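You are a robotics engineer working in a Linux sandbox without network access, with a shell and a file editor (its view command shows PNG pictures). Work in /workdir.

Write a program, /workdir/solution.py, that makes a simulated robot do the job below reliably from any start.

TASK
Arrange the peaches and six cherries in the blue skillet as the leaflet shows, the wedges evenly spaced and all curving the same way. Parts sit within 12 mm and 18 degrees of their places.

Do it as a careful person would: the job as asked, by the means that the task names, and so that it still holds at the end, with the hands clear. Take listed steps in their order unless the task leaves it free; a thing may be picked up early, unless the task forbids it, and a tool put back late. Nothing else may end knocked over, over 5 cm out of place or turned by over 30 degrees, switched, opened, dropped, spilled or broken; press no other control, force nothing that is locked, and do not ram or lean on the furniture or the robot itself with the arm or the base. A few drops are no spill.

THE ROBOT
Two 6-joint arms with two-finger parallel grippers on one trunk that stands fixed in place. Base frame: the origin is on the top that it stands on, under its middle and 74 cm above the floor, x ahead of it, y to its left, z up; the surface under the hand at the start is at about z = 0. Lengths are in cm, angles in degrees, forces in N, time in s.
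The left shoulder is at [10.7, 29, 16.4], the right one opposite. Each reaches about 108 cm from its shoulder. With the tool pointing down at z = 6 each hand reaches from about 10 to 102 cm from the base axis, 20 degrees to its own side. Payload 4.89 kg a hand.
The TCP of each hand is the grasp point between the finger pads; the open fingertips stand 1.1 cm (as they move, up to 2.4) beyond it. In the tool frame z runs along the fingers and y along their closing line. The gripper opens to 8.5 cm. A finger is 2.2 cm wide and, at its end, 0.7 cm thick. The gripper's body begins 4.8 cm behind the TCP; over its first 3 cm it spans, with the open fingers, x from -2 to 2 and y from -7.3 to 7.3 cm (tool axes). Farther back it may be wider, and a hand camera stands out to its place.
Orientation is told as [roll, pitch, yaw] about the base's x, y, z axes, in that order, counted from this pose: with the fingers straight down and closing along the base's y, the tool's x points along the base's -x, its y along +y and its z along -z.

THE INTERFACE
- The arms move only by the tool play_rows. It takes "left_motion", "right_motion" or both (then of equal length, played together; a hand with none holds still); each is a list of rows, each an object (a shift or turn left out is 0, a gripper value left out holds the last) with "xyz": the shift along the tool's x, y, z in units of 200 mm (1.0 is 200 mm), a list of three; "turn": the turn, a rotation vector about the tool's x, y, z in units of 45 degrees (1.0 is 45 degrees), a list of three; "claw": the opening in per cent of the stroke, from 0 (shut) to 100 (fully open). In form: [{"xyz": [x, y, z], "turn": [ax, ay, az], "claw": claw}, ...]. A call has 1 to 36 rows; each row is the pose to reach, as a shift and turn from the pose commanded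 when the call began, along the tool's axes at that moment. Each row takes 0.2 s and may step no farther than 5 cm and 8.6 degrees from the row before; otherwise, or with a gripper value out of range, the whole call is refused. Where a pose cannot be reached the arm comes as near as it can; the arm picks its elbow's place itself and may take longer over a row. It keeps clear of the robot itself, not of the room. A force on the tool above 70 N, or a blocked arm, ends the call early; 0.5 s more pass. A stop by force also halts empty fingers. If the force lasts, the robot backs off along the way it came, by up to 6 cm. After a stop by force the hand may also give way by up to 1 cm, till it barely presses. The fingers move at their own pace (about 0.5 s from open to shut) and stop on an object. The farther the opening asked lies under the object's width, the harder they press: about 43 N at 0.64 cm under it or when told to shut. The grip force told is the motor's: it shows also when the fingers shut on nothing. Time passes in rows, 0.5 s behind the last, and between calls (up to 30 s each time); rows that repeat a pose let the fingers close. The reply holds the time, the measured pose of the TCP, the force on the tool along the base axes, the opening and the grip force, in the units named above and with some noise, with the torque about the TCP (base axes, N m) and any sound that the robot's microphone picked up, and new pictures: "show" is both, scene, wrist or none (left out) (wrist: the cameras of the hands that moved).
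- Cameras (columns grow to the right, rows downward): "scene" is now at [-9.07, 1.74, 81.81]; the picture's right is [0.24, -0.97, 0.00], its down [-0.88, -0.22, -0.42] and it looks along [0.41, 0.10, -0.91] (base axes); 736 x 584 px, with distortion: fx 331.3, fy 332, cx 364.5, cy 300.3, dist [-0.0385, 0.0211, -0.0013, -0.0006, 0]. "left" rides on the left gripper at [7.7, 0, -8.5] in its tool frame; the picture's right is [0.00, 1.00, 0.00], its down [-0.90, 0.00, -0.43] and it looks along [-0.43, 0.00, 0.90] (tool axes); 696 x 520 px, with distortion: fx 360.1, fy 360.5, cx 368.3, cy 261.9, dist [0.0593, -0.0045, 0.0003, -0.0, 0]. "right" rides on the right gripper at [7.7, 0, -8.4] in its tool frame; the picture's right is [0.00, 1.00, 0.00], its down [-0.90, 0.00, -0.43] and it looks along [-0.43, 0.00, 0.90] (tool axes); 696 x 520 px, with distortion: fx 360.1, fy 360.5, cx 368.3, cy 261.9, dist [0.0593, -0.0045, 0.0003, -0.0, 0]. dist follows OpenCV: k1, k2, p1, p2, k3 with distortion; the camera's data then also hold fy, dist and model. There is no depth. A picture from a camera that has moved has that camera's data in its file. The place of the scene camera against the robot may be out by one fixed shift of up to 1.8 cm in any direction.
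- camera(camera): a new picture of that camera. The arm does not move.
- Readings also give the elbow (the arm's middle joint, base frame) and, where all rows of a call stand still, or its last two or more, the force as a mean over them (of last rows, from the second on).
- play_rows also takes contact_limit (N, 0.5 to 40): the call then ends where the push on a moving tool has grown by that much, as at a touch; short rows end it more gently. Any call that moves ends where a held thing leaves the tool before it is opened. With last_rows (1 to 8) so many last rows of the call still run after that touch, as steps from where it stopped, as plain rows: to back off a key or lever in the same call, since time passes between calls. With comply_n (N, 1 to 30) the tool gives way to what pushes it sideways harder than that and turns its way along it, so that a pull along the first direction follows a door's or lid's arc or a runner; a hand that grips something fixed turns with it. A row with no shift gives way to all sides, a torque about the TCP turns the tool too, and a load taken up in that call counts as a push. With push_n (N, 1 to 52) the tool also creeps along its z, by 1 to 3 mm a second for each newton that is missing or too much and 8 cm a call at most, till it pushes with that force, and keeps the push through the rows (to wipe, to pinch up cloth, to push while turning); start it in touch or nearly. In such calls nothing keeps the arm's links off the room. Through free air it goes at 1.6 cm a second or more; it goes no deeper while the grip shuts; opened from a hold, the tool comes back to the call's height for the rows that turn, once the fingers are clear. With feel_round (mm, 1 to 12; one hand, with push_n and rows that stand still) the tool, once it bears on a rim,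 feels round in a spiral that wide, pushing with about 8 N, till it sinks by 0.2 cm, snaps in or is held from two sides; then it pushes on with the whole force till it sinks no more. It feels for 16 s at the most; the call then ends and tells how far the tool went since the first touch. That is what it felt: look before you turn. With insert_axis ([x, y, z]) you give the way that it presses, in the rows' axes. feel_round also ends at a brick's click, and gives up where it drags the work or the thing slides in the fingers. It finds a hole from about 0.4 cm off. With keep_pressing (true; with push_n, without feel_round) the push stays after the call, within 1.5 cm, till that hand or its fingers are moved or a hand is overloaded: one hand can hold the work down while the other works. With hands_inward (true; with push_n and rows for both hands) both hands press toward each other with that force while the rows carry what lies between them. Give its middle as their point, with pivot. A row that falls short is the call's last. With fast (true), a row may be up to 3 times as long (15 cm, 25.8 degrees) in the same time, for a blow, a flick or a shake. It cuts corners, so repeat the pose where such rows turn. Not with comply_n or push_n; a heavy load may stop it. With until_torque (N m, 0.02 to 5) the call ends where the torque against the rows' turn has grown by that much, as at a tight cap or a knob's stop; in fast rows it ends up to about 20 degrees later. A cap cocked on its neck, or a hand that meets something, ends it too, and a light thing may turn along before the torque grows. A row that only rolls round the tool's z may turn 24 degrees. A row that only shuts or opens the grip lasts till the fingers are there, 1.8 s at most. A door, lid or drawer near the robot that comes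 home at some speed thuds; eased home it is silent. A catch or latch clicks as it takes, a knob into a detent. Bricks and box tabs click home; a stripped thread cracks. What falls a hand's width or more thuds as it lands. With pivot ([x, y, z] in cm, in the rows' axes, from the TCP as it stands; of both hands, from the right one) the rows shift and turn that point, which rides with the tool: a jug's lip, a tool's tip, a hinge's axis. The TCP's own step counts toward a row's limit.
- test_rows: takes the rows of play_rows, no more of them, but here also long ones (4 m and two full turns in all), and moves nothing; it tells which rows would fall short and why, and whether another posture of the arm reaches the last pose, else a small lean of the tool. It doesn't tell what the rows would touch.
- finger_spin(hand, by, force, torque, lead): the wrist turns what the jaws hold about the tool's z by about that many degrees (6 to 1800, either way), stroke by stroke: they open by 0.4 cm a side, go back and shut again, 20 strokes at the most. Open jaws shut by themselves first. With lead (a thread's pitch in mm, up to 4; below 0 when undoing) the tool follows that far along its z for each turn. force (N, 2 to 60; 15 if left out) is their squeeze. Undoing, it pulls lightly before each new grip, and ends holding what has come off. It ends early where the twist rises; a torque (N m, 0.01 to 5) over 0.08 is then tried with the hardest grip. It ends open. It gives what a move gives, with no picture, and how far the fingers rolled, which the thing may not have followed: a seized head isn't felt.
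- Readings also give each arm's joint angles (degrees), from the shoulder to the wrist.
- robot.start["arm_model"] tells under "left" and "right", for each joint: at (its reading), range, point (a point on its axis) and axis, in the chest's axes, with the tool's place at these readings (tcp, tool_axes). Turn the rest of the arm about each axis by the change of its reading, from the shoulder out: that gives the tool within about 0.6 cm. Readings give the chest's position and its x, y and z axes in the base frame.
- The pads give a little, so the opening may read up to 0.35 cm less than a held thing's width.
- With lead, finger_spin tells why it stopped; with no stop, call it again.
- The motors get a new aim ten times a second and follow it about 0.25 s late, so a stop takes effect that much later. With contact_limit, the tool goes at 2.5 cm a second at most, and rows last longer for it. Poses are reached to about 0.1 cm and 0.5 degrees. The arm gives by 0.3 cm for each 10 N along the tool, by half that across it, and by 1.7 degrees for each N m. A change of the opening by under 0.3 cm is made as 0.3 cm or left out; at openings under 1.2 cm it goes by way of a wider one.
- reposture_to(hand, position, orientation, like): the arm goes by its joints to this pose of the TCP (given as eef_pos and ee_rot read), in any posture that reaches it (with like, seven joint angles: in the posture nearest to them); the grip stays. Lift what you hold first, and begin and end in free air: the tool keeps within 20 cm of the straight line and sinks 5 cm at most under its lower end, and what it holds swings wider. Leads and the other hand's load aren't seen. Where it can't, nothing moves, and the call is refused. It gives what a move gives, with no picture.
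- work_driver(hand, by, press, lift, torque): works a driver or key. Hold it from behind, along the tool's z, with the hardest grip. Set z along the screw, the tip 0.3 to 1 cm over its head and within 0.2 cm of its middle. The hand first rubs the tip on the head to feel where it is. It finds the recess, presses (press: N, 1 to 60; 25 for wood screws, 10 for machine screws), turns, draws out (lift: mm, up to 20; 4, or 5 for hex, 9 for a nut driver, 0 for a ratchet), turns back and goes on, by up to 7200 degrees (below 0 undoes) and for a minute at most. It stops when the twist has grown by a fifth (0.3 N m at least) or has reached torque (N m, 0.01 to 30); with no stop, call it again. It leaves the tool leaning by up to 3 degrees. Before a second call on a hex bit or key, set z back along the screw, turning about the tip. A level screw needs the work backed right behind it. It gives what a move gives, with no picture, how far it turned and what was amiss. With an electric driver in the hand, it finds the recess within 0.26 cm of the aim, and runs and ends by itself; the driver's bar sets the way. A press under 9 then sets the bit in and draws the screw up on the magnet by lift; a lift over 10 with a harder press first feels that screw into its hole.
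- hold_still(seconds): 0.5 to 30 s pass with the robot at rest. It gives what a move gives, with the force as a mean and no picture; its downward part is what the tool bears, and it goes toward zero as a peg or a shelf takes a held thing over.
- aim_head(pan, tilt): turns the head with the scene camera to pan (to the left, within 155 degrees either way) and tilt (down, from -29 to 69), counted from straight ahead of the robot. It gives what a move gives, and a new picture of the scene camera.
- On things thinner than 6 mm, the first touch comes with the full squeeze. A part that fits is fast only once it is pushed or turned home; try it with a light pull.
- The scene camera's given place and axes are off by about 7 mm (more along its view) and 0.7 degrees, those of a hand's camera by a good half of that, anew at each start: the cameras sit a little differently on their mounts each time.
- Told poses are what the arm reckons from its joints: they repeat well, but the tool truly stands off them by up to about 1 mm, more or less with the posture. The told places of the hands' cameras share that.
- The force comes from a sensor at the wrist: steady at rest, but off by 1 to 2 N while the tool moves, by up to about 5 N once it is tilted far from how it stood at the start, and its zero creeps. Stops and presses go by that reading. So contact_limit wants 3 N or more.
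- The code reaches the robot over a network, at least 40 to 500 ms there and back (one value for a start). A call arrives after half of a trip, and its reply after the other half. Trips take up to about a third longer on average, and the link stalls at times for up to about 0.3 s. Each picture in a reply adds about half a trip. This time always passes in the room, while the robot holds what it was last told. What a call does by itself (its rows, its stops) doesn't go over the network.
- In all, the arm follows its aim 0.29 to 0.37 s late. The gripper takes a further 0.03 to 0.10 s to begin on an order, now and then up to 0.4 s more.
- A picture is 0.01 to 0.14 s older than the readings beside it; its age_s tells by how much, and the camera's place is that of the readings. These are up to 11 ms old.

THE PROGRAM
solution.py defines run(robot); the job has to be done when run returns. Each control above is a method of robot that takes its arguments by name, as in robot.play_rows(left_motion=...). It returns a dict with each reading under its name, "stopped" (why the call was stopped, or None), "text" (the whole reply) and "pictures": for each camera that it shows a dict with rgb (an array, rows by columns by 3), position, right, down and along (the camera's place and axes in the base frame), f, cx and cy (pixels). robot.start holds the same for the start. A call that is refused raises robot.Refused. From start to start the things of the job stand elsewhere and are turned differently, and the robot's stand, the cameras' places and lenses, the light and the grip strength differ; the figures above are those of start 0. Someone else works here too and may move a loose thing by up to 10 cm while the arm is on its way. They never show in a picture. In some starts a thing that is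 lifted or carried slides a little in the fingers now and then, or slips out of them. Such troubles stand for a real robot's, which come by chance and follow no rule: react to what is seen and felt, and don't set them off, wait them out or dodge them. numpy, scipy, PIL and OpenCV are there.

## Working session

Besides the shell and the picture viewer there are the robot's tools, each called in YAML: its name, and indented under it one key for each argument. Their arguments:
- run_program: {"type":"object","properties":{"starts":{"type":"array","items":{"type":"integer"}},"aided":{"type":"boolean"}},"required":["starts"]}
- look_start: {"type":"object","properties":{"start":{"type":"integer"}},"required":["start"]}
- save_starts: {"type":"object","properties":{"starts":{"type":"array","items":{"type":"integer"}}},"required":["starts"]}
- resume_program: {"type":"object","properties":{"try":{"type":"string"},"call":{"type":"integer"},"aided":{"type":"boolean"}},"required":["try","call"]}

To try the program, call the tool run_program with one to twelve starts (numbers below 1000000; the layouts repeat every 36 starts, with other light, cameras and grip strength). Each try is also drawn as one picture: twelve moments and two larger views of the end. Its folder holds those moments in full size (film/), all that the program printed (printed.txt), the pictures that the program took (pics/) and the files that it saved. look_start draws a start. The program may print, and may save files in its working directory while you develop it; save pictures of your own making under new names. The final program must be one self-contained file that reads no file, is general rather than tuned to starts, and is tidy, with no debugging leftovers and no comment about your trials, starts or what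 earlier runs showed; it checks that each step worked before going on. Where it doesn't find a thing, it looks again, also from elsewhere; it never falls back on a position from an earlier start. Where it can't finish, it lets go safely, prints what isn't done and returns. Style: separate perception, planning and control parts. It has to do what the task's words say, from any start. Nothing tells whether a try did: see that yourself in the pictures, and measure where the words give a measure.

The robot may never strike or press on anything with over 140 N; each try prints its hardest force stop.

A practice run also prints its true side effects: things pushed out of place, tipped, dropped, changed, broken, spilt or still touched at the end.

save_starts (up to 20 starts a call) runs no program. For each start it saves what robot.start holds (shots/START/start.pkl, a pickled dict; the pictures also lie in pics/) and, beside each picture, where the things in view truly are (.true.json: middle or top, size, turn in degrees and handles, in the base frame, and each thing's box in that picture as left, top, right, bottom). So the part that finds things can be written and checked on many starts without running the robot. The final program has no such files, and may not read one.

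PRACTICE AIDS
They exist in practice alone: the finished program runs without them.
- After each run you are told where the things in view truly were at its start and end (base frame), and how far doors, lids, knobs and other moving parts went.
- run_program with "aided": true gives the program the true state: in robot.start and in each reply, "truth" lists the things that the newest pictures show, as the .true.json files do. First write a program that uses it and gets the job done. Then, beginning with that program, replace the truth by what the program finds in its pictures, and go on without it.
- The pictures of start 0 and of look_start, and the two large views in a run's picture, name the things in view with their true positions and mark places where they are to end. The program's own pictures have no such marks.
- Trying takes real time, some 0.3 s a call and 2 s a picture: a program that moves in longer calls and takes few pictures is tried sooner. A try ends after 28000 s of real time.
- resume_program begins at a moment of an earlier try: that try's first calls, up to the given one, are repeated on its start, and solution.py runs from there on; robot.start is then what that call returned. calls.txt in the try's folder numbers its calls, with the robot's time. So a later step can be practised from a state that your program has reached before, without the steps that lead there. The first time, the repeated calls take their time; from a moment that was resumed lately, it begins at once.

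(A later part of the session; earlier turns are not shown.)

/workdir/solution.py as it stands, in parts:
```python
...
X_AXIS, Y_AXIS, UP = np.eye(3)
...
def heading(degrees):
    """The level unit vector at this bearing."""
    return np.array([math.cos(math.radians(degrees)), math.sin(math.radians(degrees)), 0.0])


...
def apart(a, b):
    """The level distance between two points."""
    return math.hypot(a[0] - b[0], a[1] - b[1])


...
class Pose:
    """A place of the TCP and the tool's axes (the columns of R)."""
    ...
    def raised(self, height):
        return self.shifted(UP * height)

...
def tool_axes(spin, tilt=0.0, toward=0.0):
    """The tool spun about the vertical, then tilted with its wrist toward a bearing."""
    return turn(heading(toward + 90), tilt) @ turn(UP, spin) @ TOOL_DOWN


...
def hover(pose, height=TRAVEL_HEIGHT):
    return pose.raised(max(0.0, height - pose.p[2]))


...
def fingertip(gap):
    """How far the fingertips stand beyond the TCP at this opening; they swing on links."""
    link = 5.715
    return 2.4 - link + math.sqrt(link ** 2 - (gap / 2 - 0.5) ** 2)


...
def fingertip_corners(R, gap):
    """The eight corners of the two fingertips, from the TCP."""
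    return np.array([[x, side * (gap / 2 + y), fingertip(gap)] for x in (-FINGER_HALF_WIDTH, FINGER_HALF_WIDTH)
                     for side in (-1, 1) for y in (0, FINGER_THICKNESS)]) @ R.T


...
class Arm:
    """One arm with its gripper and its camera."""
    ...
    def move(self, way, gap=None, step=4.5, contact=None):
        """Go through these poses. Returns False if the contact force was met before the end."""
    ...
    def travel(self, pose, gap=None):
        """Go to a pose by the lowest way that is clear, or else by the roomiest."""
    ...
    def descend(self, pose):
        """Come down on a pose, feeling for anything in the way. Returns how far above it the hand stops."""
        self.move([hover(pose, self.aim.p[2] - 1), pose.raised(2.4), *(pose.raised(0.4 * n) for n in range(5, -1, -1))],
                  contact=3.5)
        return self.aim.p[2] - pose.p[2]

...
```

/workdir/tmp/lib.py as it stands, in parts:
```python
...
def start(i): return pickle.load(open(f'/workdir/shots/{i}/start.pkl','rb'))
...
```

```bash
cd /workdir && cat > dev/e29.py <<'E'

np.set_printoptions(precision=2, suppress=True)
def truth_near(robot,arm,c):
    r=robot.camera(camera=arm.side)
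    T=[t for t in r['truth'] if t['name']=='peach wedge']
    t=min(T,key=lambda t:apart(t['centre'],c)); return np.array(t['centre']),t['yaw'],t['tilt']
def shove(L,c,b,floor,h,gap,spin,d0,d1,rise=0):
    R=tool_axes(spin); z=floor+h+fingertip(gap)
    a=Pose(np.append((c+heading(b)*d0)[:2],z),R); e=Pose(np.append((c+heading(b)*d1)[:2],z+rise),R)
    L.travel(hover(a,8),gap) if False else L.move([hover(L.aim,8),hover(a,8)],gap)
    L.move([a],step=1.5); ok=L.move([e],step=0.4,contact=4); L.move([L.aim.raised(1),hover(L.aim,11)])
    return ok
def run(robot):
    L=Arm(robot,'left'); R=Arm(robot,'right')
    R.move([hover(R.aim,33)]); R.travel(R.rest)
    W=sorted([t for t in robot.start['truth'] if t['name']=='peach wedge'],key=lambda t:-t['centre'][0])[:5]
    W.sort(key=lambda t:t['centre'][1])
    L.travel(Pose(np.array([*W[2]['centre'][:2],14.]),tool_axes(0)),0)
    c=np.array(W[2]['centre']); c,y,t=truth_near(robot,L,c)
    variants=[(0,0,h,0) for h in (0.9,1.2,1.5,1.7)]+[(0,0,1.0,0.8),(0,90,1.2,0)]+[(3.0,90,h,0) for h in (0.7,1.0,1.4)]+[(4.2,90,1.0,0)]
    def near0(a): return (a+90)%180-90
    for gap,sp,h,rise in variants:
        for k in range(3):
            if t>60: break
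            shove(L,c,y+90,0.5,1.3+0.15*k,0,near0(y),-1.5,2.0)
            c2,y,t=truth_near(robot,L,c); print('  make',c2-c,y,t,end=''); c=c2
        b=-90+near0(y) if c[1]>W[2]['centre'][1] else 90+near0(y); half=0.7 if sp==0 else 1.1
        ok=shove(L,c,b,0.5,h,gap,near0(y+sp),-1.6-half,1.6-half+0.3,rise)
        c2,y2,t=truth_near(robot,L,c); print(' | right',gap,sp,h,rise,ok,c2-c,y2,t); c,y=c2,y2
E
cat src/*.py dev/e29.py > solution.py
```

```text
(no output)
```

run_program:
  starts: [13]
  aided: true

```text
start 13: the program crashed; ended at 128 s after 114 calls; force stops 1, the hardest at 70 N; side effects: pw wedge broken; picture: runs/035_start13/film.png
truly, at the start (base frame, cm): peach wedge middle [34.7, 39.4, 1.1], turned 2.0 degrees; peach wedge middle [34.9, 33.9, 1.1], turned 7.0 degrees; peach wedge middle [35.2, 28.4, 1.1], turned -4.0 degrees; peach wedge middle [35.4, 22.9, 1.1], turned 6.0 degrees; peach wedge middle [35.7, 17.4, 1.1], turned 4.0 degrees; peach wedge middle [43.9, 39.8, 1.1], turned -3.0 degrees; peach wedge middle [44.1, 34.3, 1.1], turned 8.0 degrees; peach wedge middle [44.4, 28.8, 1.1], turned 0.0 degrees; peach wedge middle [44.6, 23.3, 1.1], turned 0.0 degrees; peach wedge middle [44.8, 17.8, 1.1], turned 8.0 degrees; peach half middle [24.8, -20.9, 1.7], turned -93.0 degrees; candied cherry middle [22.0, -26.9, 1.3], turned -93.0 degrees; candied cherry middle [21.8, -31.3, 1.3], turned -43.0 degrees; candied cherry middle [21.6, -35.7, 1.3], turned 7.0 degrees; candied cherry middle [26.8, -27.2, 1.3], turned 57.0 degrees; candied cherry middle [26.6, -31.6, 1.3], turned 107.0 degrees
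truly, at the end (base frame, cm): peach wedge middle [34.7, 39.4, 1.1], turned 2.0 degrees; peach wedge middle [35.0, 33.9, 1.1], turned 7.0 degrees; peach wedge middle [35.2, 28.4, 1.1], turned -4.0 degrees; peach wedge middle [35.4, 22.9, 1.1], turned 6.0 degrees; peach wedge middle [35.7, 17.4, 1.1], turned 4.0 degrees; peach wedge middle [45.8, 41.8, 1.1], turned -32.0 degrees; peach wedge middle [41.9, 41.2, 1.0], turned -7.0 degrees; peach wedge middle [44.7, 35.2, 1.1], turned 0.0 degrees; peach wedge middle [44.6, 23.3, 1.1], turned 0.0 degrees; peach wedge middle [44.8, 17.8, 1.1], turned 8.0 degrees; peach half middle [24.8, -20.9, 1.7], turned -93.0 degrees; candied cherry middle [22.0, -26.9, 1.3], turned -93.0 degrees; candied cherry middle [21.8, -31.3, 1.3], turned -43.0 degrees; candied cherry middle [21.6, -35.7, 1.3], turned 7.0 degrees; candied cherry middle [26.8, -27.2, 1.3], turned 57.0 degrees; candied cherry middle [26.6, -31.6, 1.3], turned 107.0 degrees
  make [0.  1.3 0. ] 0.0 25  make [0.  1.8 0. ] 1.0 25  make [-0.1  2.5  0. ] 1.0 25 | right 0 0 0.9 0 False [0. 0. 0.] 1.0 25
  make [0.  0.8 0. ] 1.0 25  make [0.1 2.  0. ] 2.0 25  make [0.  0.4 0. ] 2.0 25 | right 0 0 1.2 0 False [ 0.  -0.1  0. ] 1.0 25
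  make [0.1 0.2 0. ] 1.0 25  make [0.  0.1 0. ] 1.0 25  make [0.1 0.  0. ] 1.0 25 | right 0 0 1.5 0 True [-1.9  0.5 -0.1] 17.0 26
  make [-0.1  0.5  0. ] 17.0 26  make [-0.1  0.5  0. ] 17.0 26  make [-0.4  0.5  0. ] 12.0 26 | right 0 0 1.7 0 True [0. 0. 0.] 12.0 26
  make [-0.1  0.1  0. ] 8.0 26  make [-0.1  0.3  0. ] -2.0 26  make [0.  0.1 0. ] -2.0 26 | right 0 0 1.0 0.8 False [-0.1 -0.7  0. ] -3.0 26
  make [0.  0.4 0. ] -3.0 26Traceback (most recent call last):
  File "<frozen runpy>", line 203, in _run_module_as_main
  File "<frozen runpy>", line 88, in _run_code
  File "solution.py", line 1372, in run
    shove(L,c,y+90,0.5,1.3+0.15*k,0,near0(y),-1.5,2.0)
    ~~~~~^^^^^^^^^^^^^^^^^^^^^^^^^^^^^^^^^^^^^^^^^^^^^
  File "solution.py", line 1358, in shove
    L.move([a],step=1.5); ok=L.move([e],step=0.4,contact=4); L.move([L.aim.raised(1),hover(L.aim,11)])
                             ~~~~~~^^^^^^^^^^^^^^^^^^^^^^^^
  File "solution.py", line 1030, in move
    raise Trouble(stopped)
<run_path>.Trouble: stopped in row 8 (left hand): the force on the tool passed its limit at 70 N (the readings are from after the stop); the commanded pose is now the measured one
```

```bash
cd /workdir && cat > dev/e30.py <<'E'

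np.set_printoptions(precision=2, suppress=True)
def truth_near(robot,arm,c):
    r=robot.camera(camera=arm.side)
    T=[t for t in r['truth'] if t['name']=='peach wedge']
    t=min(T,key=lambda t:apart(t['centre'],c)); return np.array(t['centre']),t['yaw'],t['tilt']
def shove(L,c,b,floor,h,gap,spin,d0,d1,rise=0,tilt=0,toward=0):
    R=tool_axes(spin,tilt,toward); C=fingertip_corners(R,gap); off=np.append(C.mean(0)[:2],C[:,2].min())
    a=Pose(np.append((c+heading(b)*d0)[:2],floor+h)-off,R); e=Pose(np.append((c+heading(b)*d1)[:2],floor+h+rise)-off,R)
    L.travel(hover(a),gap)
    if L.descend(a)>0.3: L.rise(); return 'blocked'
    ok=L.move([e],step=0.4,contact=4); L.rise()
    return ok
def near0(a,ref=0): return (a-ref+90)%180-90+ref
def run(robot):
    L=Arm(robot,'left'); R=Arm(robot,'right'); S=np.array([34.9,-3.05,0])
    # the arm model is given for the readings at which it was made
    L.travel(Pose(S+UP*20,tool_axes(0)),0)
    T=robot.camera(camera='left')['truth']
    print([(t['centre'],t['yaw'],t['tilt']) for t in T if apart(t['centre'],S)<13 and 'wedge' in t['name']])
    t=[t for t in T if 'wedge' in t['name'] and t['tilt']>60][0]; c,y,t=np.array(t['centre']),t['yaw'],t['tilt']
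    for k,(gap,sp,h,rise) in enumerate(VARIANTS):
        b=y+90
        if heading(b)@(S+[-1,8,0]-c)<0: b+=180
        half=0.7 if sp==0 else 1.1
        ok=shove(L,c,b,0.9,h,gap,near0(y+sp),-1.6-half,1.8-half,rise)
        c2,y2,t=truth_near(robot,L,c); print('right',gap,sp,h,rise,ok,c2-c,y2,t); c,y=c2,y2
        if t<40: break
VARIANTS=[(0,0,1.3,0.5),(0,0,1.6,0),(3.4,90,1.0,0.6),(3.4,90,1.5,0.3),(4.2,90,1.6,0.2),(0,0,1.0,1.0)]
E
cat src/*.py dev/e30.py > solution.py
```

```text
(no output)
```

resume_program:
  try: "032_start13"
  call: 209
  aided: true

```text
start 13: the program ran to its end; ended at 290 s after 33 calls; force stops 0; side effects: none; picture: runs/036_start13/film.png
truly, at the start (base frame, cm): peach wedge middle [34.7, 39.4, 1.1], turned 2.0 degrees; peach wedge middle [34.9, 33.9, 1.1], turned 7.0 degrees; peach wedge middle [35.2, 28.4, 1.1], turned -4.0 degrees; peach wedge middle [35.4, 22.9, 1.1], turned 6.0 degrees; peach wedge middle [35.7, 17.4, 1.1], turned 4.0 degrees; peach wedge middle [43.9, 39.8, 1.1], turned -3.0 degrees; peach wedge middle [44.1, 34.3, 1.1], turned 8.0 degrees; peach wedge middle [44.4, 28.8, 1.1], turned 0.0 degrees; peach wedge middle [44.6, 23.3, 1.1], turned 0.0 degrees; peach wedge middle [44.8, 17.8, 1.1], turned 8.0 degrees; peach half middle [24.8, -20.9, 1.7], turned -93.0 degrees; candied cherry middle [22.0, -26.9, 1.3], turned -93.0 degrees; candied cherry middle [21.8, -31.3, 1.3], turned -43.0 degrees; candied cherry middle [21.6, -35.7, 1.3], turned 7.0 degrees; candied cherry middle [26.8, -27.2, 1.3], turned 57.0 degrees; candied cherry middle [26.6, -31.6, 1.3], turned 107.0 degrees
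truly, at the end (base frame, cm): peach wedge middle [34.7, 39.4, 1.1], turned 2.0 degrees; peach wedge middle [34.9, 33.9, 1.1], turned 7.0 degrees; peach wedge middle [35.2, 28.4, 1.1], turned -4.0 degrees; peach wedge middle [35.4, 22.9, 1.1], turned 6.0 degrees; peach wedge middle [30.1, 5.4, 2.1], turned -121.0 degrees; peach wedge middle [43.9, 39.8, 1.1], turned -3.0 degrees; peach wedge middle [38.4, 4.1, 1.5], turned 66.0 degrees; peach wedge middle [41.9, 0.6, 1.5], turned 30.0 degrees; peach wedge middle [42.8, -4.0, 1.5], turned -6.0 degrees; peach wedge middle [40.6, -8.4, 1.5], turned -42.0 degrees; peach half middle [34.9, -3.0, 2.1], turned -88.0 degrees; candied cherry middle [22.1, -26.9, 1.3], turned -93.0 degrees; candied cherry middle [21.8, -31.3, 1.3], turned -43.0 degrees; candied cherry middle [21.6, -35.7, 1.3], turned 7.0 degrees; candied cherry middle [26.8, -27.2, 1.3], turned 57.0 degrees; candied cherry middle [26.6, -31.6, 1.3], turned 107.0 degrees
[([30.1, 5.4, 2.1], -121.0, 90), ([38.4, 4.1, 1.5], 66.0, 25), ([41.9, 0.6, 1.5], 30.0, 25), ([42.8, -4.1, 1.5], -6.0, 25), ([40.6, -8.4, 1.5], -42.0, 25)]
right 0 0 1.3 0.5 blocked [0. 0. 0.] -121.0 90
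right 0 0 1.6 0 blocked [0. 0. 0.] -121.0 90
right 3.4 90 1.0 0.6 blocked [0. 0. 0.] -121.0 90
right 3.4 90 1.5 0.3 blocked [0. 0. 0.] -121.0 90
right 4.2 90 1.6 0.2 blocked [0. 0. 0.] -121.0 90
right 0 0 1.0 1.0 blocked [0. 0. 0.] -121.0 90
```

```bash
cd /workdir && wc -l src/*.py && cat src/10_geometry.py src/20_things.py
```

```text
  104 src/10_geometry.py
  125 src/20_things.py
  176 src/30_pictures.py
  221 src/35_fruit.py
  307 src/40_planning.py
  174 src/50_control.py
  240 src/60_job.py
 1347 total
"""Lay a peach half, ten peach wedges and six cherries in the skillet as the leaflet shows.

Lengths are in cm, angles in degrees, forces in N, places in the robot's base frame.
The parts of this file are: geometry, perception, planning, control and the job itself.
"""
import math
import re
from collections import Counter
from dataclasses import dataclass, field, replace
from functools import cached_property
from itertools import product

import cv2
import numpy as np
from scipy.optimize import least_squares, minimize
from scipy.spatial.transform import Rotation

# ======================================================================================
# Geometry
# ======================================================================================

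X_AXIS, Y_AXIS, UP = np.eye(3)
TOOL_DOWN = np.diag([-1.0, 1.0, -1.0])


def turn(axis, degrees):
    """The rotation about a unit axis."""
    x, y, z = axis
    cross = np.array([[0, -z, y], [z, 0, -x], [-y, x, 0]])
    angle = math.radians(degrees)
    return np.eye(3) + math.sin(angle) * cross + (1 - math.cos(angle)) * cross @ cross


def heading(degrees):
    """The level unit vector at this bearing."""
    return np.array([math.cos(math.radians(degrees)), math.sin(math.radians(degrees)), 0.0])


def bearing(vector):
    return math.degrees(math.atan2(vector[1], vector[0]))


def wrap(degrees):
    return (degrees + 180) % 360 - 180


def apart(a, b):
    """The level distance between two points."""
    return math.hypot(a[0] - b[0], a[1] - b[1])


def tipping(back):
    """The least rotation that brings the vertical onto the unit vector `back`."""
    axis = np.cross(UP, back)
    sine = np.linalg.norm(axis)
    return np.eye(3) if sine < 1e-9 else turn(axis / sine, math.degrees(math.atan2(sine, back[2])))


@dataclass
class Pose:
    """A place of the TCP and the tool's axes (the columns of R)."""
    p: np.ndarray
    R: np.ndarray

    def shifted(self, shift):
        return Pose(self.p + shift, self.R)

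    def raised(self, height):
        return self.shifted(UP * height)

    def to_base(self, points):
        return self.p + np.asarray(points) @ self.R.T

    @property
    def back(self):
        """The direction from the fingertips to the wrist."""
        return -self.R[:, 2]

    @property
    def spin(self):
        """The yaw that the tool would have if it were stood upright."""
        return bearing(tipping(self.back).T @ -self.R[:, 0])


def tool_axes(spin, tilt=0.0, toward=0.0):
    """The tool spun about the vertical, then tilted with its wrist toward a bearing."""
    return turn(heading(toward + 90), tilt) @ turn(UP, spin) @ TOOL_DOWN


def around(count):
    """So many level unit vectors, evenly spread from bearing 0."""
    angles = np.linspace(0, 2 * math.pi, count, endpoint=False)
    return np.column_stack([np.cos(angles), np.sin(angles), np.zeros(count)])


def inside_by(polygon, point):
    """How far a point lies inside a level polygon; below zero if it lies outside."""
    return cv2.pointPolygonTest(np.float32(polygon[:, :2]), (float(point[0]), float(point[1])), True)


def along_outline(polygon, spacing):
    """Points on the sides of a closed polygon, no farther apart than the spacing."""
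    return np.vstack([np.linspace(a, b, math.ceil(apart(a, b) / spacing) + 1)
                      for a, b in zip(polygon, np.roll(polygon, -1, axis=0))])


# ======================================================================================
# The things and the leaflet's pattern
# ======================================================================================

RIM_RADIUS, RIM_HEIGHT, RIM_WIDTH = 13.52, 4.5, 0.35
CARAMEL_RADIUS, CARAMEL_HEIGHT = 12.15, 0.9
HANDLE_REACH, HANDLE_HEIGHT, HANDLE_TOP = 25.8, 4.5, 5.9
TRAY_FLOOR, TRAY_RIM_HEIGHT, TRAY_RIM_WIDTH = 0.5, 1.3, 0.8


def wedge_surface():
    """A wedge that lies on a cut face, its length along x and its rounded back toward +y."""
    x = np.linspace(-3.0, 3.0, 13)[:, None]
    outer = np.sqrt(3.24 ** 2 - x ** 2) - 0.68
    inner = np.minimum(outer, 0.63 * (1 - (x / 3.0) ** 2))
    radius = np.hstack([inner, (inner + outer) / 2, outer, outer, outer, outer, (inner + outer) / 2, inner])
    angle = np.radians([0, 0, 0, 17, 33, 50, 50, 50])
    return np.dstack([x + 0 * radius, radius * np.cos(angle) - 1.28, radius * np.sin(angle)])


def round_surface(profile):
    """The body that a list of (radius, height) sweeps about the vertical."""
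    return np.array([around(20) * radius + UP * height for radius, height in profile])


@dataclass(frozen=True, eq=False)
class Kind:
    """A kind of fruit: its shape (as rings of points) and the openings of the jaws for it."""
    name: str
    surface: np.ndarray
    middle: float
    least_area: float
    least_agreement: float
    open_gap: float
    near_gap: float
    held_gap: float
    asked_gap: float
    release_gap: float


HALF = Kind('peach half', round_surface([(0.9, 0), (1.9, 0.6), (2.55, 1.4), (2.8, 2.3), (1.5, 2.3)]),
            middle=1.2, least_area=11.5, least_agreement=0.4,
            open_gap=7.0, near_gap=5.8, held_gap=5.1, asked_gap=4.7, release_gap=6.6)
WEDGE = Kind('peach wedge', wedge_surface(),
             middle=0.6, least_area=2.5, least_agreement=0.5,
             open_gap=3.0, near_gap=1.9, held_gap=1.55, asked_gap=1.25, release_gap=2.4)
CHERRY = Kind('cherry', round_surface([(0.35, 0), (0.72, 0.35), (0.87, 0.85), (0.72, 1.35), (0.35, 1.65)]),
              middle=0.85, least_area=0.6, least_agreement=0.25,
              open_gap=2.8, near_gap=2.15, held_gap=1.7, asked_gap=1.45, release_gap=2.3)
ON_ITS_BACK = -115.0  # the roll of a wedge that stands on its rounded back like a boat
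HOLLOW_RADIUS, HOLLOW_FLOOR = 1.5, 1.4


@dataclass(eq=False)
class Piece:
    """A piece of fruit, or a place for one. `at` lies under its middle, level with its lowest point."""
    kind: Kind
    at: np.ndarray
    yaw: float = 0.0
    roll: float = 0.0
    pitch: float = 0.0
    propped: bool = False

    @property
    def lies_flat(self):
        return not self.propped and not self.roll

    @cached_property
    def surface(self):
        axes = turn(UP, self.yaw) @ turn(Y_AXIS, self.pitch) @ turn(X_AXIS, self.roll)
        shape = (self.kind.surface - UP * self.kind.middle) @ axes.T
        return shape + self.at - UP * shape[..., 2].min()


@dataclass
class Skillet:
    centre: np.ndarray
    handle: float

    def place(self, kind, radius, angle, height=CARAMEL_HEIGHT):
        direction = self.handle + angle
        return Piece(kind, self.centre + radius * heading(direction) + UP * height, direction)

    def pattern(self):
        """The places of the leaflet, grouped into its steps; angles count from the handle."""
        return [[self.place(HALF, 0, 0)],
                [self.place(WEDGE, 7.8, angle) for angle in range(0, 360, 36)],
                [self.place(CHERRY, 0, 0, CARAMEL_HEIGHT + 2.0)]
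                + [self.place(CHERRY, 10.3, angle) for angle in range(18, 360, 72)]]


@dataclass
class World:
    """What is known of the worktop. A tray is given by its four corners."""
    skillet: Skillet
    trays: list = field(default_factory=list)
    pieces: list = field(default_factory=list)

    def in_skillet(self, point):
        return apart(point, self.skillet.centre) < RIM_RADIUS

    def floor_at(self, point):
        if self.in_skillet(point):
            return CARAMEL_HEIGHT
        return TRAY_FLOOR if any(inside_by(tray, point) > 0 for tray in self.trays) else 0.0

    def support_at(self, point, kind):
        """The height at which a piece rests here; a cherry may sit in the half's hollow."""
        half = self.nearest(HALF, point, HOLLOW_RADIUS) if kind is CHERRY else None
        return half.at[2] + HOLLOW_FLOOR if half else self.floor_at(point)

    def on_a_dish(self, point, margin=0.0):
        return (apart(point, self.skillet.centre) < RIM_RADIUS + margin
                or any(inside_by(tray, point) > -margin for tray in self.trays))

    def dishes_outline(self):
        """The convex outline round the skillet and the trays."""
        points = np.vstack([self.skillet.centre + around(24) * (RIM_RADIUS + RIM_WIDTH), *self.trays])
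        return points[cv2.convexHull(np.float32(points[:, :2]), returnPoints=False)[:, 0]]

    def nearest(self, kind, point, within):
        near = [piece for piece in self.pieces if piece.kind is kind and apart(piece.at, point) < within]
        return min(near, key=lambda piece: apart(piece.at, point), default=None)
```

```bash
cd /workdir && cat src/40_planning.py
```

```text
# ======================================================================================
# Planning
# ======================================================================================

TRAVEL_HEIGHT = 11.0
FINGER_HALF_WIDTH, FINGER_THICKNESS = 1.1, 0.7


# ---------------------------------------------------------------- the arms' reach

class Kinematics:
    """An arm's joints, from the robot's own model of it, in the posture that it starts in."""

    def __init__(self, model, chest):
        moving = [i for i, (low, high) in enumerate(model['range']) if high > low]
        self.zero = np.array(model['at'])[moving]
        self.limits = np.array(model['range'])[moving] + np.outer([5, 5, 6, 5, 5, 5], [1, -1])
        self.points = np.array(model['point'])[moving] + chest
        axes = np.array(model['axis'])[moving]
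        self.axes = axes / np.linalg.norm(axes, axis=1)[:, None]
        self.tool = Pose(np.array(model['tcp']) + chest, np.array(model['tool_axes']).T)
        self.base = self.points[0] * [1, 1, 0]

    def forward(self, joints):
        """The tool's pose, and a point on and the direction of each joint's axis."""
        R, shift, points, axes = np.eye(3), np.zeros(3), [], []
        for point, axis, angle in zip(self.points, self.axes, joints - self.zero):
            point, axis = R @ point + shift, R @ axis
            points.append(point)
            axes.append(axis)
            step = turn(axis, angle)
            R, shift = step @ R, step @ (shift - point) + point
        return Pose(R @ self.tool.p + shift, R @ self.tool.R), np.array(points), np.array(axes)

    def solve(self, pose):
        """The joint angles for a pose, whatever their limits; None if there are none."""
        joints = self.zero.copy()
        joints[0] += wrap(bearing(pose.p - self.base) - bearing(self.tool.p - self.base)) * self.axes[0, 2]
        for _ in range(30):
            now, points, axes = self.forward(joints)
            error = np.r_[pose.p - now.p, 30 * (now.back - pose.back)]
            if np.linalg.norm(error) < 0.05:
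                roll = pose.R[:, 0] @ now.R[:, :2]
                joints[-1] = wrap(joints[-1] + bearing(roll) * np.sign(axes[-1] @ now.R[:, 2]))
                return joints
            jacobian = np.vstack([np.cross(axes, now.p - points).T, 30 * np.cross(axes, -now.back).T])[:, :-1]
            step = np.degrees(np.linalg.solve(jacobian.T @ jacobian + np.eye(5), jacobian.T @ error))
            joints[:-1] += step * min(1, 30 / np.abs(step).max())
        return None

    def reaches(self, pose):
        joints = self.solve(pose)
        return joints is not None and bool(np.all((joints > self.limits[:, 0]) & (joints < self.limits[:, 1])))

    def between(self, a, b):
        """Poses on a straight line from a to b that spin the way round that the wrist allows."""
        from_joints, to_joints = self.solve(a), self.solve(b)
        spin = wrap(b.spin - a.spin)
        if from_joints is not None and to_joints is not None:
            change = (to_joints - from_joints) * np.sign(self.axes[:, 2])
            spin += 360 * round((change[0] + change[-1] - spin) / 360)
        count = max(1, math.ceil(abs(spin) / 40), math.ceil(apart(a.p, b.p) / 12))
        poses = []
        for share in np.arange(1, count + 1) / count:
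            back = a.back + (b.back - a.back) * share
            axes = tipping(back / np.linalg.norm(back)) @ tool_axes(a.spin + spin * share)
            poses.append(Pose(a.p + (b.p - a.p) * share, axes))
        return poses

    def routes(self, a, b):
        """Ways from a to b that go up, across and down; the lowest first."""
        for height, swerve in ((TRAVEL_HEIGHT, 0), (TRAVEL_HEIGHT + 7, 0), (TRAVEL_HEIGHT + 15, 0), (30, 6)):
            way = [hover(a, height)] + self.between(hover(a, height), hover(b, height))
            outward = [pose.shifted(swerve * heading(bearing(pose.p - self.base))) for pose in way[1:-1]]
            yield [way[0], *outward, way[-1], b]


def hover(pose, height=TRAVEL_HEIGHT):
    return pose.raised(max(0.0, height - pose.p[2]))


# ---------------------------------------------------------------- the hand's shape

def fingertip(gap):
    """How far the fingertips stand beyond the TCP at this opening; they swing on links."""
    link = 5.715
    return 2.4 - link + math.sqrt(link ** 2 - (gap / 2 - 0.5) ** 2)


def hand_boxes(gap):
    """The half of the hand at +y, as boxes (least x, y, z, most x, y, z) in the tool's axes."""
    pad, tip, side = gap / 2, fingertip(gap), FINGER_HALF_WIDTH
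    return np.array([[-side, pad, tip - 0.8, side, pad + FINGER_THICKNESS, tip],
                     [-side, pad, tip - 4.4, side, pad + 1.3, tip - 0.8],
                     [-1.4, pad, tip - 7.0, 1.4, pad + 3.1, tip - 4.4],
                     [-2.0, -1, -10.0, 2.0, 6.2 + 0.13 * gap, -5.6],
                     [-4.5, -1, -30.0, 4.5, 4.5, -8.0],
                     [4.0, -1, -12.5, 10.2, 2.5, -7.0]])


def clearance(pose, gap, points):
    """The least distance from the hand to these points; below zero where they lie inside it."""
    local = (points - pose.p) @ pose.R
    local[:, 1] = np.abs(local[:, 1])
    boxes = hand_boxes(gap)[:, None]
    beyond = np.maximum(boxes[..., :3] - local, local - boxes[..., 3:])
    distances = np.linalg.norm(np.maximum(beyond, 0), axis=-1) + np.minimum(beyond.max(axis=-1), 0)
    return distances.min(initial=10.0)


def fingertip_corners(R, gap):
    """The eight corners of the two fingertips, from the TCP."""
    return np.array([[x, side * (gap / 2 + y), fingertip(gap)] for x in (-FINGER_HALF_WIDTH, FINGER_HALF_WIDTH)
                     for side in (-1, 1) for y in (0, FINGER_THICKNESS)]) @ R.T


# ---------------------------------------------------------------- what is in the way

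class Obstacles:
    """Points on all that a hand must keep off."""

    def __init__(self, world):
        centre, handle = world.skillet.centre, heading(world.skillet.handle)
        wall = [centre + around(120) * radius + UP * height for radius, height in
                ((CARAMEL_RADIUS, 1.3), (12.6, 2.9), (13.2, RIM_HEIGHT + 0.3),
                 (RIM_RADIUS + RIM_WIDTH, RIM_HEIGHT + 0.3), (RIM_RADIUS, 2.5))]
        grip = [centre + np.outer(np.arange(RIM_RADIUS, HANDLE_REACH, 0.8), handle) + np.cross(UP, handle) * side
                + UP * height for side in (-1.6, 0, 1.6) for height in (2.5, HANDLE_TOP)]
        rims = [along_outline(tray + 0.5 * np.sign(tray.mean(axis=0) - tray), 0.6) + UP * (TRAY_RIM_HEIGHT - 0.1)
                for tray in world.trays]
        self.dishes = np.vstack(wall + grip + rims)
        self.pieces = {piece: piece.surface.reshape(-1, 3) for piece in world.pieces}
        self.leaflet = self.leaflet_bound(world.dishes_outline())

    @staticmethod
    def leaflet_bound(outline):
        """The nearest that the leaflet can be, which leans back somewhere behind the dishes."""
        edge = along_outline(outline, 2.0)
        far_side = np.array([point for point in edge if inside_by(outline, point + X_AXIS) < -0.8])
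        return np.vstack([far_side + X_AXIS * (0.5 + 0.38 * height) + UP * height for height in range(2, 27, 3)])

    def near(self, point, moved):
        """The points near a place, but for those of the piece that is being moved."""
        points = np.vstack([self.dishes] + [surface for piece, surface in self.pieces.items() if piece is not moved])
        return points[np.hypot(*(points - point)[:, :2].T) < 14]

    def cost(self, pose, gap, moved):
        """How tight it is for the hand here; infinite if it does not fit."""
        room = clearance(pose, gap, self.near(pose.p, moved))
        if room < -0.35:
            return math.inf
        return 3 * max(0.0, 0.7 - room) + max(0.0, 0.5 - clearance(pose, gap, self.leaflet))


# ---------------------------------------------------------------- grasps

@dataclass(frozen=True)
class Hold:
    """How the jaws stand to a piece. Their spin and the bearing of their tilt count from its yaw."""
    spin: float
    tilt: float
    toward: float
    cost: float = 0.0


WEDGE_HOLDS = [Hold(0, 26, 90), Hold(180, 26, 90, cost=0.3)]
ROUND_HOLDS = [Hold(0, tilt, 0, cost=tilt / 15) for tilt in (0, 10, 20, 30, 38)]


def grasp_pose(piece, hold, gap):
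    """The pose in which the jaws, at this opening, stand round a piece.

    A wedge would squirt out of upright jaws, so they lean toward its back, with the lower
    fingertip on the floor. Round fruit is taken at its widest.
    """
    R = tool_axes(piece.yaw + hold.spin, hold.tilt, piece.yaw + hold.toward)
    if piece.kind is WEDGE:
        middle = piece.at + 0.3 * heading(piece.yaw + 90) - R[:, 2] * fingertip(gap)
        return Pose(np.append(middle[:2], piece.at[2] - fingertip_corners(R, gap)[:, 2].min()), R)
    height, depth = (2.2, 1.0) if piece.kind is HALF else (0.9, 0.45)
    tilt = math.radians(hold.tilt)
    depth = min(depth, (height - 0.15 - FINGER_HALF_WIDTH * math.sin(tilt)) / math.cos(tilt))
    return Pose(piece.at + UP * height - R[:, 2] * (fingertip(piece.kind.held_gap) - depth), R)


@dataclass(eq=False)
class Stance:
    """A way to stand the jaws round a piece or its place, turned as `piece` is."""
    piece: Piece
    hold: Hold
    pose: Pose
    cost: float


class Planner:
    """Chooses grasps for one arm. `can_go` asks the robot whether the arm gets to a pose."""

    def __init__(self, world, kinematics, can_go):
        self.kinematics, self.can_go = kinematics, can_go
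        self.obstacles = Obstacles(world)
        self.checked = {}

    def stances(self, piece, hold, gap, moved, yaw_slack=(0,)):
        """The stances with this hold that fit, the best first. Round fruit may be taken from any side."""
        outward = bearing(piece.at - self.kinematics.base)
        if piece.kind is WEDGE:
            options = [(piece.yaw + slack, abs(slack) / 3) for slack in yaw_slack]
        else:
            options = [(outward + spin, abs(spin) / 300) for spin in range(-180, 180, 15)]
        found = []
        for yaw, extra in options:
            turned = replace(piece, yaw=yaw)
            pose = grasp_pose(turned, hold, gap)
            found.append(Stance(turned, hold, pose, extra + self.obstacles.cost(pose, gap, moved)))
        return sorted((stance for stance in found if stance.cost < math.inf), key=lambda stance: stance.cost)

    def first_in_reach(self, stances):
        return next((stance for stance in stances
                     if self.kinematics.reaches(stance.pose) and self.can_go(stance.pose)), None)

    def pick_stance(self, piece, hold):
        if (piece, hold) not in self.checked:
            self.checked[piece, hold] = self.first_in_reach(self.stances(piece, hold, piece.kind.open_gap, piece))
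        return self.checked[piece, hold]

    def place_stance(self, place, hold, moved):
        return self.first_in_reach(self.stances(place, hold, place.kind.release_gap, moved, (0, -3, 3, -6, 6)))

    def order(self, places, unfilled, loose):
        """The unfilled places, each with the pieces to try for it, in the order to serve them.

        A piece that lies on a place goes there. Next come the places that allow only one hold,
        while there is still a choice of pieces. Pieces far from the arm's base go first.
        """
        loose = sorted(loose, key=lambda piece: -apart(piece.at, self.kinematics.base))
        ranked = []
        for index in unfilled:
            place = places[index]
            lying_there = [piece for piece in loose if apart(piece.at, place.at) < 2.5]
            costs = [stance.cost if self.kinematics.reaches(stance.pose) else 10 for hold in WEDGE_HOLDS
                     for stance in self.stances(place, hold, WEDGE.release_gap, None)] if place.kind is WEDGE else []
            rank = not lying_there, -round(max(costs, default=0) / 3), -apart(place.at, self.kinematics.base)
            ranked.append((rank, index, lying_there or loose))
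        return [(index, pieces) for _, index, pieces in sorted(ranked, key=lambda entry: entry[0])]

    def transfer(self, pieces, place):
        """The piece to bring to a place and the stance to take it in; None if none can be brought."""
        for piece in pieces:
            best, least = None, math.inf
            for hold in WEDGE_HOLDS if piece.kind is WEDGE else ROUND_HOLDS:
                pick = hold.cost < least and self.pick_stance(piece, hold)
                put = pick and self.place_stance(place, hold, piece)
                if put and hold.cost + pick.cost + put.cost < least:
                    best, least = (piece, pick), hold.cost + pick.cost + put.cost
            if best:
                return best
        return None

    def view(self, point, height, spin):
        """An upright pose over a point, spun as near as can be to the spin asked; or None."""
        for lift in (0, 5, 10):
            for change in sorted(range(-180, 180, 20), key=abs):
                pose = Pose(np.append(point[:2], height + lift), tool_axes(spin + change))
                clear = clearance(pose, OPEN, self.obstacles.leaflet) > 0
                if clear and self.kinematics.reaches(pose) and self.can_go(pose):
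                    return pose
        return None

    # A wedge whose back faces the arm's base is out of reach for the leaning jaws. A fingertip
    # that pushes on its back, off the middle, turns it by about half of the arc that it sweeps.

    def needed_turn(self, wedge):
        """The least turn that brings a wedge into reach, or None."""
        for angle in sorted(set(range(-120, 121, 10)) - {0}, key=abs):
            shift = turn(UP, wedge.yaw + angle / 2) @ [0.04 * angle, -0.035 * abs(angle), 0]
            turned = Piece(WEDGE, wedge.at + shift, wedge.yaw + angle)
            if self.kinematics.reaches(grasp_pose(turned, WEDGE_HOLDS[0], WEDGE.open_gap)):
                return angle
        return None

    def push(self, wedge, angle):
        """The poses of a push that turns a wedge toward this angle, or None."""
        sense, sweep = -np.sign(angle), np.clip(abs(angle) / 0.47, 25, 45)
        contact, hub = np.array([2.07 * sense, 0.67, 0]), np.array([-1.25 * sense, 0.3, 0])
        path = [contact + [0.25 * sense, 0.6, 0]]
        path += [hub + turn(UP, -sense * swept) @ (contact - hub) for swept in np.linspace(0, sweep, 4)]
        path = wedge.at + np.array(path) @ turn(UP, wedge.yaw).T + UP * 0.15
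        options = []
        for tilt, skew, flip in product((20, 28, 35), (0, -20, 20), (90, -90)):
            lean = wedge.yaw + 90 - sense * (90 - skew)
            R = tool_axes(lean + flip, tilt, lean)
            corners = fingertip_corners(R, PUSH_GAP)
            lower = corners[np.argsort(corners[:, 2])[:4]]
            corner = lower[np.argmax(lower @ -heading(lean + sense * 45))]
            poses = [Pose(point - [*corner[:2], lower[:, 2].min()], R) for point in path]
            cost = max(self.obstacles.cost(pose, PUSH_GAP, wedge) for pose in (poses[0], poses[-1]))
            options.append((cost + tilt / 10 + abs(skew) / 40 + (skew > 0), poses))
        for cost, poses in sorted(options, key=lambda option: option[0]):
            ends = (poses[0], poses[-1])
            if cost < math.inf and all(map(self.kinematics.reaches, ends)) and all(map(self.can_go, ends)):
                return poses
        return None


OPEN, PUSH_GAP = 8.5, 6.0
```

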